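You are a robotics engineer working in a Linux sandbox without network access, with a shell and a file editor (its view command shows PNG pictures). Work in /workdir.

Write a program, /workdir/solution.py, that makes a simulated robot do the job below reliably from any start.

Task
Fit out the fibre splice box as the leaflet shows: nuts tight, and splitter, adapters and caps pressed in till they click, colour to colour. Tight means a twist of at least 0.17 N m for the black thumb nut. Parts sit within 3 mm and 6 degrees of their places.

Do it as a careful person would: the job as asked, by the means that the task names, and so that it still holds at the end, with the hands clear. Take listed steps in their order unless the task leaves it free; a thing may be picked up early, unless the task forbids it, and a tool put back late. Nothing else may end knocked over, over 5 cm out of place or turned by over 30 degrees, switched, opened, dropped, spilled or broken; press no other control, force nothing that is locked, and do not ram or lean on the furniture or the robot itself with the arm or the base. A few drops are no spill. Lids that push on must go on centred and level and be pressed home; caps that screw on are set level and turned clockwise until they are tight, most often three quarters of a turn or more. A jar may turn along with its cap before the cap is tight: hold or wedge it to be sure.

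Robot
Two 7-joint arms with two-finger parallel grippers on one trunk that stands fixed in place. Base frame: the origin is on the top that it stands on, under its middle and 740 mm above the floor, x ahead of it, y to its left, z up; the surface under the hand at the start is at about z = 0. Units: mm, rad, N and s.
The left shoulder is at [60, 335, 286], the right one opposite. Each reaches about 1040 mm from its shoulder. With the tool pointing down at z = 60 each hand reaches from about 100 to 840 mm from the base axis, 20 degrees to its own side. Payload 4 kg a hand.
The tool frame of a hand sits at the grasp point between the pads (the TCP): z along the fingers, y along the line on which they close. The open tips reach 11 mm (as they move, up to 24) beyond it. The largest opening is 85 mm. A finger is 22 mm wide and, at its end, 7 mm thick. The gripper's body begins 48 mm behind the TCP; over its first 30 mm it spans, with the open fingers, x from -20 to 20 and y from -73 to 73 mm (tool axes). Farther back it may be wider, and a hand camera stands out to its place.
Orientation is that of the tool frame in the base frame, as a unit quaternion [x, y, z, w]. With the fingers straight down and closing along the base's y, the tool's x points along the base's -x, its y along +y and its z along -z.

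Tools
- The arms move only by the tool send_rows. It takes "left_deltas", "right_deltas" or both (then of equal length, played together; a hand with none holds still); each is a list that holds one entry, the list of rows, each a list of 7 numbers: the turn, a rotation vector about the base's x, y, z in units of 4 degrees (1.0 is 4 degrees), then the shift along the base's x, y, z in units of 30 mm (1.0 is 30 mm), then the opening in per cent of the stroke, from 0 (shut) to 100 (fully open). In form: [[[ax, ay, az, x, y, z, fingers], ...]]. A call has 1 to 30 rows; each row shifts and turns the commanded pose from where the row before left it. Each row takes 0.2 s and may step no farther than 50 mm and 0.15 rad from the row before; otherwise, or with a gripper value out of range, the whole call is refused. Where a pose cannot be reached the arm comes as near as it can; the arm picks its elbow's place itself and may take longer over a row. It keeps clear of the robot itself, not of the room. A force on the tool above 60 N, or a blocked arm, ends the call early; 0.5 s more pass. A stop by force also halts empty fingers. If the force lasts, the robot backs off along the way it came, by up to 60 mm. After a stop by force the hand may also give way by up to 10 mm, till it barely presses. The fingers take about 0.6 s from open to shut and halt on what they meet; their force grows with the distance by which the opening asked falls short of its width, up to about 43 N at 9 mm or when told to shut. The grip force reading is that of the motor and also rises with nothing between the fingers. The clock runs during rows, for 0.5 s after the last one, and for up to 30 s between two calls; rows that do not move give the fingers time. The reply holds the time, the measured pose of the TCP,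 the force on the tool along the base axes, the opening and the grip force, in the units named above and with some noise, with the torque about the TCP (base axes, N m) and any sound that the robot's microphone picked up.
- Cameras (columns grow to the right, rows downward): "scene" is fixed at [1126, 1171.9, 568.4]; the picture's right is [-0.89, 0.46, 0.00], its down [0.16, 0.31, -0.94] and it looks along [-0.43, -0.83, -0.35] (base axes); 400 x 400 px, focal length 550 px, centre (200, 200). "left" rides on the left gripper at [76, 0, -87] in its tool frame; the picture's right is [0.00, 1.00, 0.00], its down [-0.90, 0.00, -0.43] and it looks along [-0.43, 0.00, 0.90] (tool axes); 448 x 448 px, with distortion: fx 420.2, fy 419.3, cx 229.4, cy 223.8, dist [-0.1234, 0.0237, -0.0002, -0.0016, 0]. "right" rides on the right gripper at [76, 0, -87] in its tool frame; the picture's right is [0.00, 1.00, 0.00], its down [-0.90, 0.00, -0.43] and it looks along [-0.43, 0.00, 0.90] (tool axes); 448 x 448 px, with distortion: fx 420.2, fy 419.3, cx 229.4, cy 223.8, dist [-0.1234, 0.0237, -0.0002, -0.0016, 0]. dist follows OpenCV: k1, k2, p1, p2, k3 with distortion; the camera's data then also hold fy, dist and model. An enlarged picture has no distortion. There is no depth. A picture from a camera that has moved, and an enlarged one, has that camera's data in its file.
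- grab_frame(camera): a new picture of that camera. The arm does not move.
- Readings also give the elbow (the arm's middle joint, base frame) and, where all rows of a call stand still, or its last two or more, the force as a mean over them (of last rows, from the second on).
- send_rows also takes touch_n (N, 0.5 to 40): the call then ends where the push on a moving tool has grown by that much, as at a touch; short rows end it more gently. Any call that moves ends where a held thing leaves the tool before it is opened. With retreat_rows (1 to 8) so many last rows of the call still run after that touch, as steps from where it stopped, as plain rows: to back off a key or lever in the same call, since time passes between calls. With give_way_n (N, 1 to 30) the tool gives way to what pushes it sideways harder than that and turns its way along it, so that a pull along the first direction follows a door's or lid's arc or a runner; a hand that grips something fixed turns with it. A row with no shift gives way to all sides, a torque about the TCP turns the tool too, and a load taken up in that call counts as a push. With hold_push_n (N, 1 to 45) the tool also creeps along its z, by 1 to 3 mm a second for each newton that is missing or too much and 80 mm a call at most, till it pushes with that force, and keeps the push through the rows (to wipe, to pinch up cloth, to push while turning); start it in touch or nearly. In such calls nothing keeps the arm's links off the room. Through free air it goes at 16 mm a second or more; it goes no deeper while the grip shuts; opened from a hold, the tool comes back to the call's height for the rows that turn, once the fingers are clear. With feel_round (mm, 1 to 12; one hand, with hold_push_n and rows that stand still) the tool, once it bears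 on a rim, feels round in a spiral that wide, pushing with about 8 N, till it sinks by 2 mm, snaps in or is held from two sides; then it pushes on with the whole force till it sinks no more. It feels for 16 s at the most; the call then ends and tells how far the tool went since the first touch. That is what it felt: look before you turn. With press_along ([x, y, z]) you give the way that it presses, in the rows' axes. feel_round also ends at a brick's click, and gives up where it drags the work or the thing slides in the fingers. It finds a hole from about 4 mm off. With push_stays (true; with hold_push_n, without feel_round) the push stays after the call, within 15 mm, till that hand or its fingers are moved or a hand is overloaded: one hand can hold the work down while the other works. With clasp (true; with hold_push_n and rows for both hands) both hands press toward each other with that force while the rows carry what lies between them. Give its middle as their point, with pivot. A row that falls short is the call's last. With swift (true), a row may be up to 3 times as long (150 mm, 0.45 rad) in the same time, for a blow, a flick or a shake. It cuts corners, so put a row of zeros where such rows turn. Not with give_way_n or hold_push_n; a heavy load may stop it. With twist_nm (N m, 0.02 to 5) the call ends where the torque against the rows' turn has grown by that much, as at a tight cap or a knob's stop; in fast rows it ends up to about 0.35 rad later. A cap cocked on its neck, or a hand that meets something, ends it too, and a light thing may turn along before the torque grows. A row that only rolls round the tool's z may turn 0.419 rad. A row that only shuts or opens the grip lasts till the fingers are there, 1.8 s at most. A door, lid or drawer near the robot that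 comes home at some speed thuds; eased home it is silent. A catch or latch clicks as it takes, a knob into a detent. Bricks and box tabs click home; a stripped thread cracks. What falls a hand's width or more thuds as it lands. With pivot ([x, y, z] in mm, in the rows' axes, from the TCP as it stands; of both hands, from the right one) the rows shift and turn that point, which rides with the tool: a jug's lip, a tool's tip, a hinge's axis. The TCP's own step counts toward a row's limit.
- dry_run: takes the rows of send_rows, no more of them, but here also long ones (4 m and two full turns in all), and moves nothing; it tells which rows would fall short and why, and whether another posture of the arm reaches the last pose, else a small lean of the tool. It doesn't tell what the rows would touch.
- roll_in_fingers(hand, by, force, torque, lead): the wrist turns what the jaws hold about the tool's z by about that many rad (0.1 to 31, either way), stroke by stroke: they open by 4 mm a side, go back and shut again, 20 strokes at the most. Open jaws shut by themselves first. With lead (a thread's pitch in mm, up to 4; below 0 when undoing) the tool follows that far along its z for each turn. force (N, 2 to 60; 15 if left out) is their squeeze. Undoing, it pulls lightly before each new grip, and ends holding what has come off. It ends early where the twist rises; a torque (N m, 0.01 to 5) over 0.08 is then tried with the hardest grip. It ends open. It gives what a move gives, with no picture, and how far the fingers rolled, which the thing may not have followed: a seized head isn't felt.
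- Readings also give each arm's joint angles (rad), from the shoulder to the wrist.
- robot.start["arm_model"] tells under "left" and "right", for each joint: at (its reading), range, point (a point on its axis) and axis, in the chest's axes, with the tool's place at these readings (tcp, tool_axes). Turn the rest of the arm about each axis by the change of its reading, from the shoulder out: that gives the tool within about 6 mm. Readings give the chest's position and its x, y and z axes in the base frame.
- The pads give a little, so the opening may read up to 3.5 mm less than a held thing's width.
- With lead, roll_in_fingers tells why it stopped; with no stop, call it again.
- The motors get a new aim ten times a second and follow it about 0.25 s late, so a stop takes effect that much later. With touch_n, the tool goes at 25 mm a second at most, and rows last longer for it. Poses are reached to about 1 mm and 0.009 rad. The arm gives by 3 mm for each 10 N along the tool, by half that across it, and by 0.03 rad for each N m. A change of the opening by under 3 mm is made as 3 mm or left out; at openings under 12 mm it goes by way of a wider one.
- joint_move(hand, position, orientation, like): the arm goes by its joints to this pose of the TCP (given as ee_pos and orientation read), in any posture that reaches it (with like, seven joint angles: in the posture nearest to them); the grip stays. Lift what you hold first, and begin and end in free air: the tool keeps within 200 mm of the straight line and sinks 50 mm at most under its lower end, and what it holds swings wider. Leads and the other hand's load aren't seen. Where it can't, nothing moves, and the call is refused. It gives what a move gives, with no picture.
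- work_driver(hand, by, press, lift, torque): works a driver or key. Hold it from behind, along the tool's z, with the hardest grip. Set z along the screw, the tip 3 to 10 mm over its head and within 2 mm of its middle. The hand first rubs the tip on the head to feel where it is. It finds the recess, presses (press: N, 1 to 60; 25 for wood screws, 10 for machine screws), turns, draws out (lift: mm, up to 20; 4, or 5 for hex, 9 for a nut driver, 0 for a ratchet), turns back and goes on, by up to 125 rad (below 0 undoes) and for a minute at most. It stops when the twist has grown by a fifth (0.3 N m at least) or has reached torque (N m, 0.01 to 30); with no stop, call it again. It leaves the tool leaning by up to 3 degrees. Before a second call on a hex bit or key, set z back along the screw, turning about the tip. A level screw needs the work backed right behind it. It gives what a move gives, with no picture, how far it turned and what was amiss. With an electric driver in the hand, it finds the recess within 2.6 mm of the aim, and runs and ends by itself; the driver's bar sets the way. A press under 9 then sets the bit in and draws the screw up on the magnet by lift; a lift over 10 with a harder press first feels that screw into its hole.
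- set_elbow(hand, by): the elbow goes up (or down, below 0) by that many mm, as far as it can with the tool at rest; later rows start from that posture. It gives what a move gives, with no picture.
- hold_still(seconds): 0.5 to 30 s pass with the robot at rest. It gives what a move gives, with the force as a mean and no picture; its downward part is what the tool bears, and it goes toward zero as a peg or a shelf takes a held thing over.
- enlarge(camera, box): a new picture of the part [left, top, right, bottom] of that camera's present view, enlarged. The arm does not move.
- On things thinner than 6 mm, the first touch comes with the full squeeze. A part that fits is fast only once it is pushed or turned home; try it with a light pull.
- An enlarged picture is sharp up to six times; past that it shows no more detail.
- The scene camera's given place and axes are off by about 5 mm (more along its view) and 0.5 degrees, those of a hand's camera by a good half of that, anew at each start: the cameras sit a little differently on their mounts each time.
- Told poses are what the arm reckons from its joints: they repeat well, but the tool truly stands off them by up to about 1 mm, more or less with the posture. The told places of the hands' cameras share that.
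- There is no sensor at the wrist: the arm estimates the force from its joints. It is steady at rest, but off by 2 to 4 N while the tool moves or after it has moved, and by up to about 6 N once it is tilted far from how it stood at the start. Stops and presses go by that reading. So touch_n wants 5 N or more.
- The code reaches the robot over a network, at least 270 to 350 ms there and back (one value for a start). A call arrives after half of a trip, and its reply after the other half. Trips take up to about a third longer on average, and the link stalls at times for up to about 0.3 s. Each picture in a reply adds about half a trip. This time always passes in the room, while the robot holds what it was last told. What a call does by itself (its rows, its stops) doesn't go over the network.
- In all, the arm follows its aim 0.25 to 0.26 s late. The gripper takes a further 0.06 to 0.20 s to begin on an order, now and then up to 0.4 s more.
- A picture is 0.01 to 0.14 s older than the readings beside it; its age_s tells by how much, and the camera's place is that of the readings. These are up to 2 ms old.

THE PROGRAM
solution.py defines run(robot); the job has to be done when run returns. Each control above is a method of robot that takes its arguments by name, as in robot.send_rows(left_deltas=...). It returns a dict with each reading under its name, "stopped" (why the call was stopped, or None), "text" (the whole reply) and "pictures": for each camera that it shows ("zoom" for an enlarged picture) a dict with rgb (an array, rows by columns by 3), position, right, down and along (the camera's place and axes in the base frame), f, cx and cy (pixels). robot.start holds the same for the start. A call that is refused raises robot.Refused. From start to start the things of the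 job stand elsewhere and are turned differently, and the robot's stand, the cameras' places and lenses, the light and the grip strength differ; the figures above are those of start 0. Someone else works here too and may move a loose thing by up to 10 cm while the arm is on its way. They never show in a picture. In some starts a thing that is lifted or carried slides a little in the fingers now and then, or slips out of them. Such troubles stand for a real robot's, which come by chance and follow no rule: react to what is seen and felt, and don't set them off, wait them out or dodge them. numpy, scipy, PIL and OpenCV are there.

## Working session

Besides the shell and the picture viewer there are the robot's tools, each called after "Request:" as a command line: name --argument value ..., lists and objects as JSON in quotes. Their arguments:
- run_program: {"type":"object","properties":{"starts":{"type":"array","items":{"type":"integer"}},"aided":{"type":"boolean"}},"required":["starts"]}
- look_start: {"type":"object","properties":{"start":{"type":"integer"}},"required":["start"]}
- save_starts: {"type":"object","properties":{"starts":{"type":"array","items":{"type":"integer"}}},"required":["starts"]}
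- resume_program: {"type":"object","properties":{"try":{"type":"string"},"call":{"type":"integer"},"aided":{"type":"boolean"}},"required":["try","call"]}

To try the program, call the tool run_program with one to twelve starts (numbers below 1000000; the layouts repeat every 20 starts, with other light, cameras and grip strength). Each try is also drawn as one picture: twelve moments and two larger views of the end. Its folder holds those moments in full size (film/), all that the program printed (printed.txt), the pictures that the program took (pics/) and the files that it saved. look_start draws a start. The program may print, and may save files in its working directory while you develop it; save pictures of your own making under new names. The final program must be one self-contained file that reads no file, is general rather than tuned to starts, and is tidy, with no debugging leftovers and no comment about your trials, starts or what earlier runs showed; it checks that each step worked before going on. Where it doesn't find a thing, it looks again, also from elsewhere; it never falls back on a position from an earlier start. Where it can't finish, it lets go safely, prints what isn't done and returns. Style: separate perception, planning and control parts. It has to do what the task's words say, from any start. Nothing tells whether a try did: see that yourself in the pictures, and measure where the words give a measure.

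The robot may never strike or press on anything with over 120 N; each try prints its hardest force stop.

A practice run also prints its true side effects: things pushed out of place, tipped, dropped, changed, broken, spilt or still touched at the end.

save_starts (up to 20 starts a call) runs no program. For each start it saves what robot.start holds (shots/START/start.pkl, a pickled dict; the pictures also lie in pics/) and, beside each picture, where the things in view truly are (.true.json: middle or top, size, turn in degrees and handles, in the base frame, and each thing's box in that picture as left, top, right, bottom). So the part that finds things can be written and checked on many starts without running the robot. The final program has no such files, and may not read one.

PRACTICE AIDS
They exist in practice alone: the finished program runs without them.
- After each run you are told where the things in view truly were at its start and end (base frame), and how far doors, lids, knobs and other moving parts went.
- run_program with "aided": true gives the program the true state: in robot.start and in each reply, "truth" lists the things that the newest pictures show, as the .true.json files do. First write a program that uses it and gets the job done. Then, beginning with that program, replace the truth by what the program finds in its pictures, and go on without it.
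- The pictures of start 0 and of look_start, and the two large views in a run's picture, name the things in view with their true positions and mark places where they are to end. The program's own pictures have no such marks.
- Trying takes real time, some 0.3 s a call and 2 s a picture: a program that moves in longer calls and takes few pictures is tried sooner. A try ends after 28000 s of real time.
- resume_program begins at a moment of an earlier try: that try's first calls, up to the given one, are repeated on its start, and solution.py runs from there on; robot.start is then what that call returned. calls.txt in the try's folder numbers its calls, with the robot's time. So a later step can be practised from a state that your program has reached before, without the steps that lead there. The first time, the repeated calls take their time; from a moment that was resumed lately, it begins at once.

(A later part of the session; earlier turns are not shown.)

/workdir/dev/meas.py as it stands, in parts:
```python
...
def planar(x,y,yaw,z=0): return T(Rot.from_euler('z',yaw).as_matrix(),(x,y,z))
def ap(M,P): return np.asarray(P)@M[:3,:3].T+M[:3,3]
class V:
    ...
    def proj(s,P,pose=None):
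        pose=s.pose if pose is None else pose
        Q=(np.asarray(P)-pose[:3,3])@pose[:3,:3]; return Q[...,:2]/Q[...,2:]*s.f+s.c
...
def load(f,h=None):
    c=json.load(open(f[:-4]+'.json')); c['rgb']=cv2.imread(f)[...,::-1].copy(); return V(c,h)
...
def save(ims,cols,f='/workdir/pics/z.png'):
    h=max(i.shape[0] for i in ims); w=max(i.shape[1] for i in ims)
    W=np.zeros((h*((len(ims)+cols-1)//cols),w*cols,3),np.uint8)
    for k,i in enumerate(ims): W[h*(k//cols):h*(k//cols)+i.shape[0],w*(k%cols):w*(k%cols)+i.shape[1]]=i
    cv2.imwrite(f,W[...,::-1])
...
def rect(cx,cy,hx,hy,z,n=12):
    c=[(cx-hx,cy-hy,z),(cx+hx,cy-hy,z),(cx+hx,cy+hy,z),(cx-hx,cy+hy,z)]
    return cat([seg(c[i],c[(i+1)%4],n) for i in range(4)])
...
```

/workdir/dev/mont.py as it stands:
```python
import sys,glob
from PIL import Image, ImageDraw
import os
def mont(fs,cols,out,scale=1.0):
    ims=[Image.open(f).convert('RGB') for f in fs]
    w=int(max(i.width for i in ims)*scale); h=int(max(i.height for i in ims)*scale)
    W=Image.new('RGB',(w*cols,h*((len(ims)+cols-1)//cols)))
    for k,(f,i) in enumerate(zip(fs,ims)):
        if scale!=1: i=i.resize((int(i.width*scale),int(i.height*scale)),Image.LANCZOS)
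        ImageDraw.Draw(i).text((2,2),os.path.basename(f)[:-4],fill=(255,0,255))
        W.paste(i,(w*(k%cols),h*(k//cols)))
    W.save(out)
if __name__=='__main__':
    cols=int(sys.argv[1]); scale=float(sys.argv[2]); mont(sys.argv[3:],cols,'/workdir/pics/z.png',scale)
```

View /workdir/pics/z.png

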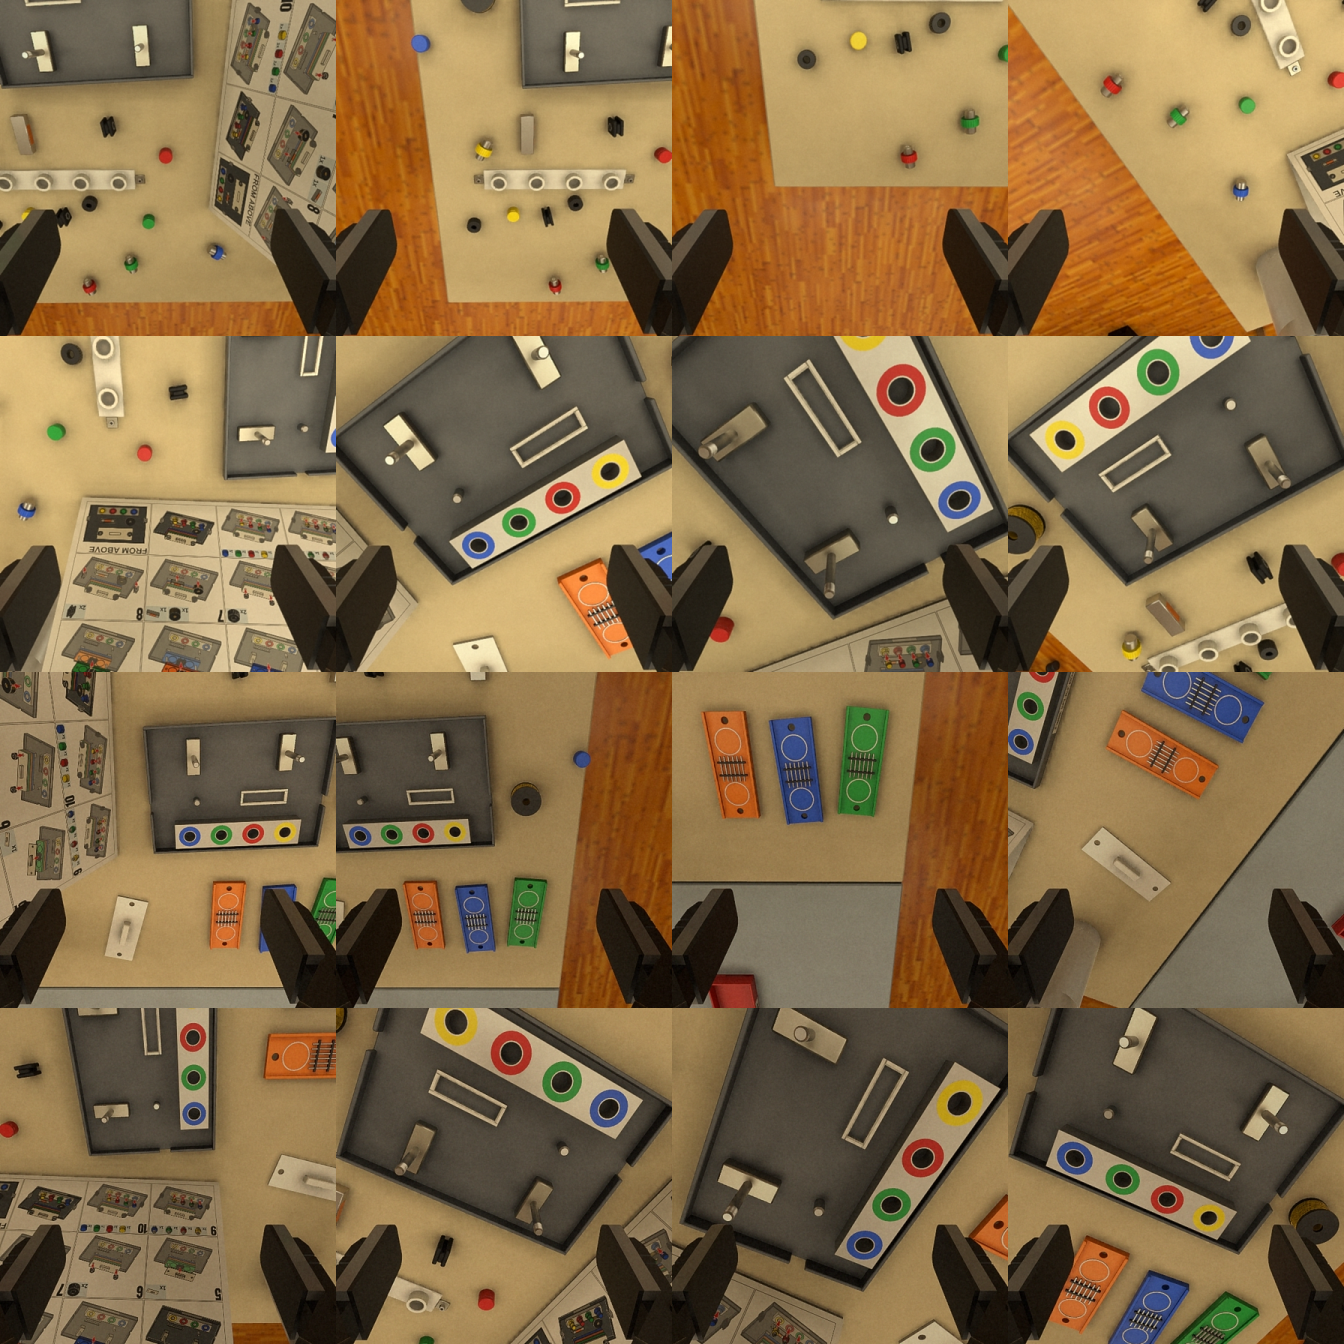

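```bash
cd /workdir; cat > dev/col.py <<'E'
import sys,pickle,glob; sys.path.insert(0,'dev')
from meas import *
def truth(s):
    d={}
    for f in glob.glob(f'shots/{s}/pics/*.true.json'):
        for t in json.load(open(f))['things']: d[(t['name'],tuple(t['centre']))]=t
    return list(d.values())
def feat(rgb):
    l=np.log(cv2.GaussianBlur(rgb.astype(np.float32),(0,0),1)+12); return np.dstack([l.mean(2),l[...,0]-l[...,1],l[...,2]-l[...,1]])
if __name__=='__main__':
  S={}; ims=[]
  for s in (1,2,5,7,9,10,13,14,18,19):
    d=pickle.load(open(f'runs/009_start{s}/views.pkl','rb')); tr=truth(s); box=[t for t in tr if 'base' in t['name']][0]
    M=planar(*box['centre'][:2],np.radians(box['yaw'])); o=[]
    for k,(h,tag,c) in enumerate(d):
        v=V(c); F=feat(v.rgb)
        def at(P):
            uv=v.proj(np.atleast_2d(P)); ok=(uv.min(1)>3)&(uv.max(1)<444)&((uv[:,1]<270)|(abs(uv[:,0]-224)<120)); uv=uv[ok].round().astype(int); return F[uv[:,1],uv[:,0]]
        tb=at(ap(M,rect(0,0,165,130,0,40)[0]))
        if len(tb)<25: continue
        tb=np.median(tb,0); o.append(f'{h[0]}{tb.round(2)}')
        if k in(0,8) and s in (2,9,14,19): 
            D=F-tb; ims.append(np.clip(128+np.dstack([D[...,1]*400,D[...,0]*100,D[...,2]*400]),0,255).astype(np.uint8)[::2,::2]); ims.append(v.rgb[::2,::2])
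        for t in tr:
            n=t['name']; P=np.array(t['centre']); Mt=planar(P[0],P[1],np.radians(t['yaw']))
            if 'cap' in n: q=[[0,0,16]]
            elif 'adapter' in n: q=[[0,0,20]]
            elif 'cover' in n: q=[[45,15,4],[-45,-15,4]]
            elif 'cassette' in n: q=[[38,0,8],[-38,0,8]]
            elif 'grommet' in n: q=[[0,0,20]]
            elif 'drum' in n: q=[[12,0,26]]
            else: q=[[0,20,4]]
            for a in at(ap(Mt,q)): S.setdefault(n,[]).append(a-tb)
        for a in at(ap(M,[[0,-50,26],[48,-50,26]])): S.setdefault('panel',[]).append(a-tb)
    print(s,*o[:2],*o[-2:])
  for n,a in S.items(): a=np.array(a); print(f'{n:26s}',len(a),*[np.percentile(a[:,k],[3,50,97]).round(2) for k in range(3)])
  save(ims,4)
E
python3 dev/col.py
```

```text
1 l[ 4.95  0.15 -0.4 ] l[ 5.09  0.15 -0.39] r[ 4.86  0.19 -0.41] r[ 4.9   0.19 -0.41]
2 l[ 5.09  0.17 -0.37] l[ 5.09  0.17 -0.37] r[ 5.15  0.18 -0.34] r[ 5.16  0.19 -0.35]
5 l[ 5.22  0.15 -0.36] l[ 5.18  0.15 -0.36] r[ 5.21  0.17 -0.39] r[ 5.23  0.17 -0.39]
7 l[ 4.93  0.18 -0.39] l[ 5.03  0.18 -0.39] r[ 4.9   0.17 -0.37] r[ 4.95  0.17 -0.37]
9 l[ 5.08  0.15 -0.36] l[ 5.12  0.15 -0.36] r[ 4.93  0.2  -0.39] r[ 5.08  0.2  -0.4 ]
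10 l[ 4.98  0.17 -0.36] l[ 5.06  0.17 -0.37] r[ 4.98  0.23 -0.4 ] r[ 5.03  0.23 -0.4 ]
13 l[ 5.29  0.17 -0.36] l[ 5.27  0.17 -0.36] r[ 5.1   0.18 -0.36] r[ 5.14  0.18 -0.35]
14 l[ 4.99  0.19 -0.41] l[ 5.14  0.19 -0.41] r[ 5.01  0.21 -0.42] r[ 5.11  0.21 -0.41]
18 l[ 5.02  0.24 -0.47] l[ 5.07  0.24 -0.47] r[ 5.01  0.21 -0.41] r[ 4.91  0.21 -0.41]
19 l[ 4.93  0.19 -0.36] l[ 4.93  0.19 -0.36] r[ 5.07  0.15 -0.33] r[ 5.09  0.15 -0.34]
splice box base            116 [-0.52 -0.42 -0.28] [-0.11 -0.09 -0.08] [0.22 0.24 0.26]
cable grommet              53 [-1.52 -1.27 -1.13] [-0.08 -0.06 -0.03] [0.11 0.2  0.23]
blue bulkhead adapter      39 [-0.78 -0.43 -0.28] [-0.56 -0.47 -0.26] [0.71 0.94 0.99]
green bulkhead adapter     24 [-0.79 -0.58 -0.37] [-1.1  -0.98 -0.58] [-0.55 -0.46 -0.31]
green sealing cap          30 [-0.69 -0.53 -0.37] [-1.08 -0.93 -0.7 ] [-0.52 -0.43 -0.33]
red bulkhead adapter       31 [-0.86 -0.64 -0.47] [0.81 1.   1.16] [0.07 0.14 0.18]
red sealing cap            29 [-0.71 -0.61 -0.39] [0.78 1.06 1.19] [0.07 0.13 0.18]
slack fibre drum           32 [-1.03 -0.87 -0.68] [-0.08 -0.07 -0.04] [0.19 0.21 0.23]
blue sealing cap           19 [-0.54 -0.38 -0.24] [-0.57 -0.5  -0.38] [0.85 0.95 1.01]
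yellow bulkhead adapter    35 [-0.53 -0.16 -0.04] [-0.1   0.01  0.04] [-1.64 -0.98 -0.62]
yellow sealing cap         27 [-0.5  -0.23 -0.02] [-0.17  0.02  0.04] [-1.88 -1.29 -0.64]
orange splice cassette     77 [-0.38 -0.22 -0.08] [0.28 0.44 0.52] [-0.72 -0.43 -0.2 ]
cassette cover             60 [0.14 0.28 0.38] [-0.16 -0.09 -0.05] [0.16 0.18 0.21]
panel                      187 [0.06 0.2  0.36] [-0.1  -0.07 -0.04] [0.14 0.18 0.2 ]
blue splice cassette       61 [-0.41 -0.3  -0.2 ] [-0.54 -0.46 -0.38] [0.86 0.93 0.98]
green splice cassette      38 [-0.6  -0.47 -0.39] [-1.1  -0.95 -0.82] [-0.5  -0.42 -0.34]
```

View /workdir/pics/z.png

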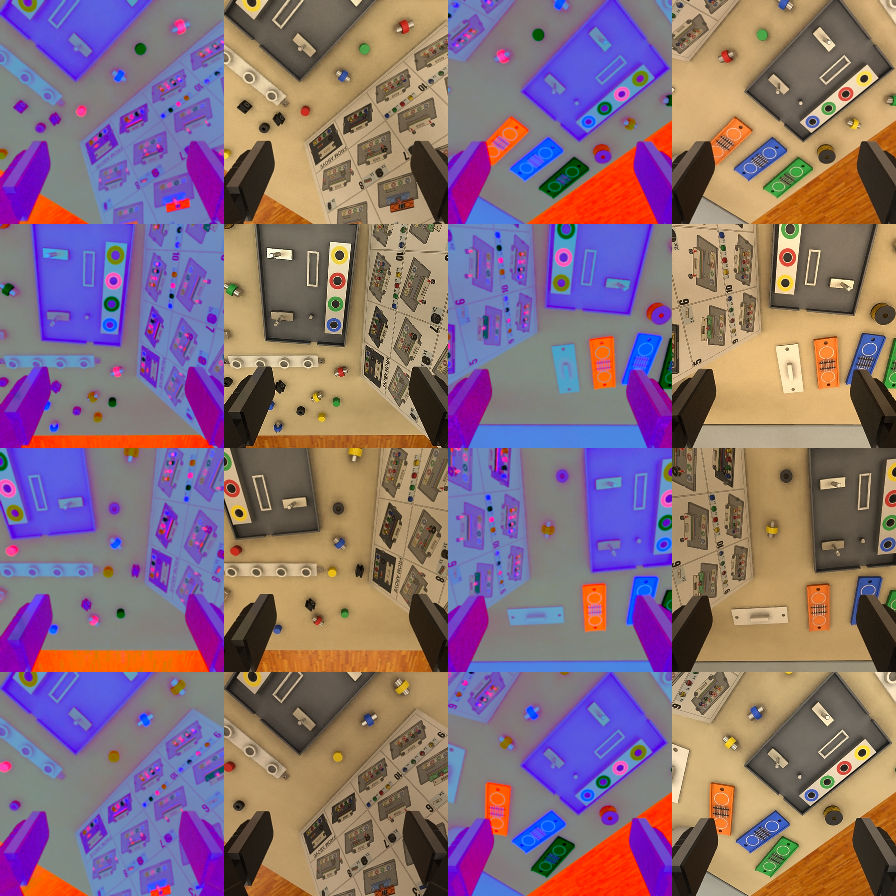

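```bash
cd /workdir; cat dev/m2.py; cat dev/m4.py; python3 - <<'E'
import pickle,numpy as np
s=pickle.load(open('shots/0/start.pkl','rb'))
print([k for k in s])
for h in ('left','right'):
    for k,v in s['arm_model'][h].items(): print(h,k,np.round(v,2).tolist())
print({k:(v if k!='rgb' else v.shape) for k,v in s['pictures']['left'].items()})
E
ls runs/005_start0/pics | head -80 | tr '\n' ' '
```

```text
from meas import *
import functools
D=pickle.load(open('../runs/006_start0/views.pkl','rb'))
Vs=[V(c,h) for h,s,c in D]
x1=pickle.load(open('cal0.pkl','rb'))
names='pitch pz ro ri ry px0 px1 py0 py1 cx cy chx chy cix ciy cz sx sy sz sr gx gy gz gr bz bhx bhy ox oy wz hr sx0'.split()
g0=[48,26,16.5,9.3,-64,-94,94,-84,-44,38,-12,34,11,29.5,7.3,13,62,50,69,3.2,-60,-12,20,3.2,20,9,24,128.5,93.5,20,8.3,0]
@functools.lru_cache(8)
def feats(g):
    d=dict(zip(names,g)); L=[];S=[]
    def add(f,s): L.append(f); S.append(np.full(len(f[0]),s))
    for k in range(4):
        add(circ([(k-1.5)*d['pitch'],d['ry'],d['pz']],d['ro']),0)
        add(circ([(k-1.5)*d['pitch'],d['ry'],d['pz']],d['hr'],20),-1)
    add(rect((d['px0']+d['px1'])/2,(d['py0']+d['py1'])/2,(d['px1']-d['px0'])/2,(d['py1']-d['py0'])/2,d['pz']),1)
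    add(rect(d['cx'],d['cy'],d['chx'],d['chy'],d['cz'],8),1); add(rect(d['cx'],d['cy'],d['cix'],d['ciy'],d['cz'],8),-1)
    for s in(-1,1): add(circ([s*d['sx']+d['sx0'],d['sy'],d['sz']],d['sr'],16),1); add(rect(s*d['sx'],d['sy'],d['bhx'],d['bhy'],d['bz'],6),1)
    add(circ([d['gx'],d['gy'],d['gz']],d['gr'],16),1)
    add(rect(0,0,d['ox'],d['oy'],d['wz'],20),-1)
    return cat(L)+(np.concatenate(S),)
ng=len(g0)
def cam(x,i): 
    v=Vs[i]; j=15+ng+6*(i//5); return v.told@tw(x[0:6] if v.h=='left' else x[6:12])@T(p=(0,0,110))@tw(x[j:j+6])@T(p=(0,0,-110))
def fn(x,i):
    B=planar(490+x[12],-20+x[13],np.pi/2+x[14]); P,Tn,S=feats(tuple(x[15:15+ng]))
    return P,Tn,np.linalg.inv(B)@cam(x,i),S
def prior(x):
    e=x[15+ng:].reshape(-1,6); return np.r_[x[0:3]/3,x[6:9]/3,e[:,:3].ravel()/0.4,e[:,3:].ravel()/0.001,(x[15+4]+64)*100]
x,obs=fit(Vs,np.r_[x1[:15],g0,np.zeros(60)],fn,[2,1.2,0.6,0.4],prior=prior)
print(x[:15]); print(np.degrees(x[[3,4,5,9,10,11,14]]))
print({n:round(float(v),2) for n,v in zip(names,x[15:])})
e=x[15+ng:].reshape(-1,6); print(np.c_[e[:,:3],np.degrees(e[:,3:])])
pickle.dump((x,[cam(x,i) for i in range(len(Vs))]),open('cal1.pkl','wb'))
save([draw(Vs[k],fn(x,k)[0],fn(x,k)[2]) for k in (21,32)],2)
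from meas import *
from m3 import *
D=pickle.load(open('../runs/007_start0/views.pkl','rb'))
Vs=[V(c,h) for h,s,c in D]
for v in Vs: v.pose=v.told@tw(xc[0:6] if v.h=='left' else xc[6:12])
def tool(i,h): s=D[i][1]; return T(Rot.from_quat(s[h+'_orientation']).as_matrix(),s[h+'_ee_pos'])
XZ=T(np.array([[1,0,0],[0,0,-1],[0,1,0]]).T@np.eye(3)); YZ=T(np.array([[0,1,0],[0,0,-1],[1,0,0]]).T)
ims=[ortho(Vs[0],tool(0,'left')@XZ,(-120,120),(-30,190),0,0.45)]+[ortho(Vs[i],tool(i,'left')@YZ,(-90,90),(-30,190),0,0.45) for i in (1,4)]
ims+=[ortho(Vs[6],tool(6,'right')@YZ,(-60,60),(-30,70),11,0.22)]
W=np.hstack([np.pad(i,((0,500-i.shape[0]),(0,0),(0,0))) for i in ims]); save([W],1)
# board: corners by triangulation
def tri(obs):
    A=0;b=0
    for i,uv in obs:
        v=Vs[i]; d=v.back(uv,0)[0]-v.pose[:3,3]; d/=np.linalg.norm(d); M=np.eye(3)-np.outer(d,d); A=A+M; b=b+M@v.pose[:3,3]
    return np.linalg.solve(A,b)
print('foot L',tri([(8,(173,194)),(9,(286,119)),(10,(88,121))]),'foot R',tri([(10,(417,119)),(11,(267,121))]))
print('top L',tri([(8,(167,442)),(10,(18,365))]),'top R',Vs[11].back((276,360),250))
print('table',Vs[9].back([(44,0),(92,342),(140,342)],0),Vs[11].back([(447,200),(410,340)],0))
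ims=fitpart('cover',[L(63,'right')],[(360,-374,-25)],dict(l=75,w=28,t=4,hx=64,hr=4.8,gl=25,gw=6,gh=18),lambda d:[blk(-d['l'],d['l'],-d['w'],d['w'],0,d['t'],.1)],lambda d:cat([circ([s*d['hx'],0,d['t']],d['hr'],20) for s in(-1,1)]+[rect(0,0,d['gl']-1,d['gw']-1,d['gh'])]))
print(L(48,'right').back([(108,148),(202,128),(248,388),(168,400)],14))
B=planar(490+xc[12],-20+xc[13],np.pi/2+xc[14])
D2=pickle.load(open('../runs/006_start0/views.pkl','rb')); cams=pickle.load(open('cal1.pkl','rb'))[1]
def V2(i): v=V(D2[i][2]); v.pose=cams[i]; return v
ims+=[ortho(V2(31),B,(-145,-100),(-40,5),20,0.1,5),ortho(V2(31),B,(-145,-100),(-40,5),4,0.1,5),ortho(V2(32),B,(-185,-125),(20,80),14,0.135,5)]
ims+=[ortho(Vs[5],T(),(380,620),(100,260),4,0.53), ortho(Vs[5],T(),(380,620),(100,260),16,0.53)]
save(ims,3,'/workdir/pics/z2.png')
['stopped', 'text', 'clock', 'left_ee_pos', 'left_orientation', 'left_wrist_force', 'left_torque', 'left_finger_gap', 'left_grip_force', 'left_joint angles', 'left_elbow', 'right_ee_pos', 'right_orientation', 'right_wrist_force', 'right_torque', 'right_finger_gap', 'right_grip_force', 'right_joint angles', 'right_elbow', 'chest position', 'chest axes', 'pictures', 'arm_model']
left at [-0.05, 0.22, -0.53, 1.58, 0.11, 1.38, 2.66]
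left range [[-3.05, 3.05], [-2.2, 2.2], [-3.05, 3.05], [0.03, 2.53], [-3.05, 3.05], [-2.04, 2.04], [-3.05, 3.05]]
left point [[60.0, 330.0, -128.3], [59.7, 335.4, 0.0], [104.8, 344.2, 205.4], [147.4, 341.0, 411.5], [325.7, 240.3, 372.2], [417.6, 191.8, 351.9], [417.6, 191.5, 184.5]]
left axis [[0.0, 0.0, -1.0], [-0.05, 1.0, 0.0], [0.22, 0.01, 0.98], [0.44, 0.89, -0.11], [0.87, -0.46, -0.19], [0.46, 0.89, -0.0], [0.0, -0.0, -1.0]]
000_left.json 000_left.png 000_right.json 000_right.png 000_scene.json 000_scene.png 009_zoom.json 009_zoom.png 013_zoom.json 013_zoom.png 014_zoom.json 014_zoom.png 018_zoom.json 018_zoom.png 019_zoom.json 019_zoom.png 023_zoom.json 023_zoom.png 027_zoom.json 027_zoom.png 030_zoom.json 030_zoom.png 034_zoom.json 034_zoom.png 038_zoom.json 038_zoom.png 039_zoom.json 039_zoom.png 044_zoom.json 044_zoom.png 048_zoom.json 048_zoom.png 052_zoom.json 052_zoom.png 055_zoom.json 055_zoom.png 059_zoom.json 059_zoom.png 063_zoom.json 063_zoom.png Traceback (most recent call last):
  File "<stdin>", line 5, in <module>
    return _wrapfunc(a, 'round', decimals=decimals, out=out)
    return _wrapit(obj, method, *args, **kwds)
    result = getattr(arr, method)(*args, **kwds)
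numpy._core._exceptions._UFuncOutputCastingError: Cannot cast ufunc 'multiply' output from dtype('float64') to dtype('bool') with casting rule 'same_kind'
```

```bash
cd /workdir; python3 dev/mont.py 4 0.6 runs/005_start0/pics/{009,027,013,014,018,052,055}_zoom.png $(ls runs/005_start0/pics/*zoom.png | tail -5); ls runs/005_start0/pics/*zoom.png | wc -l
```

```text
17
```

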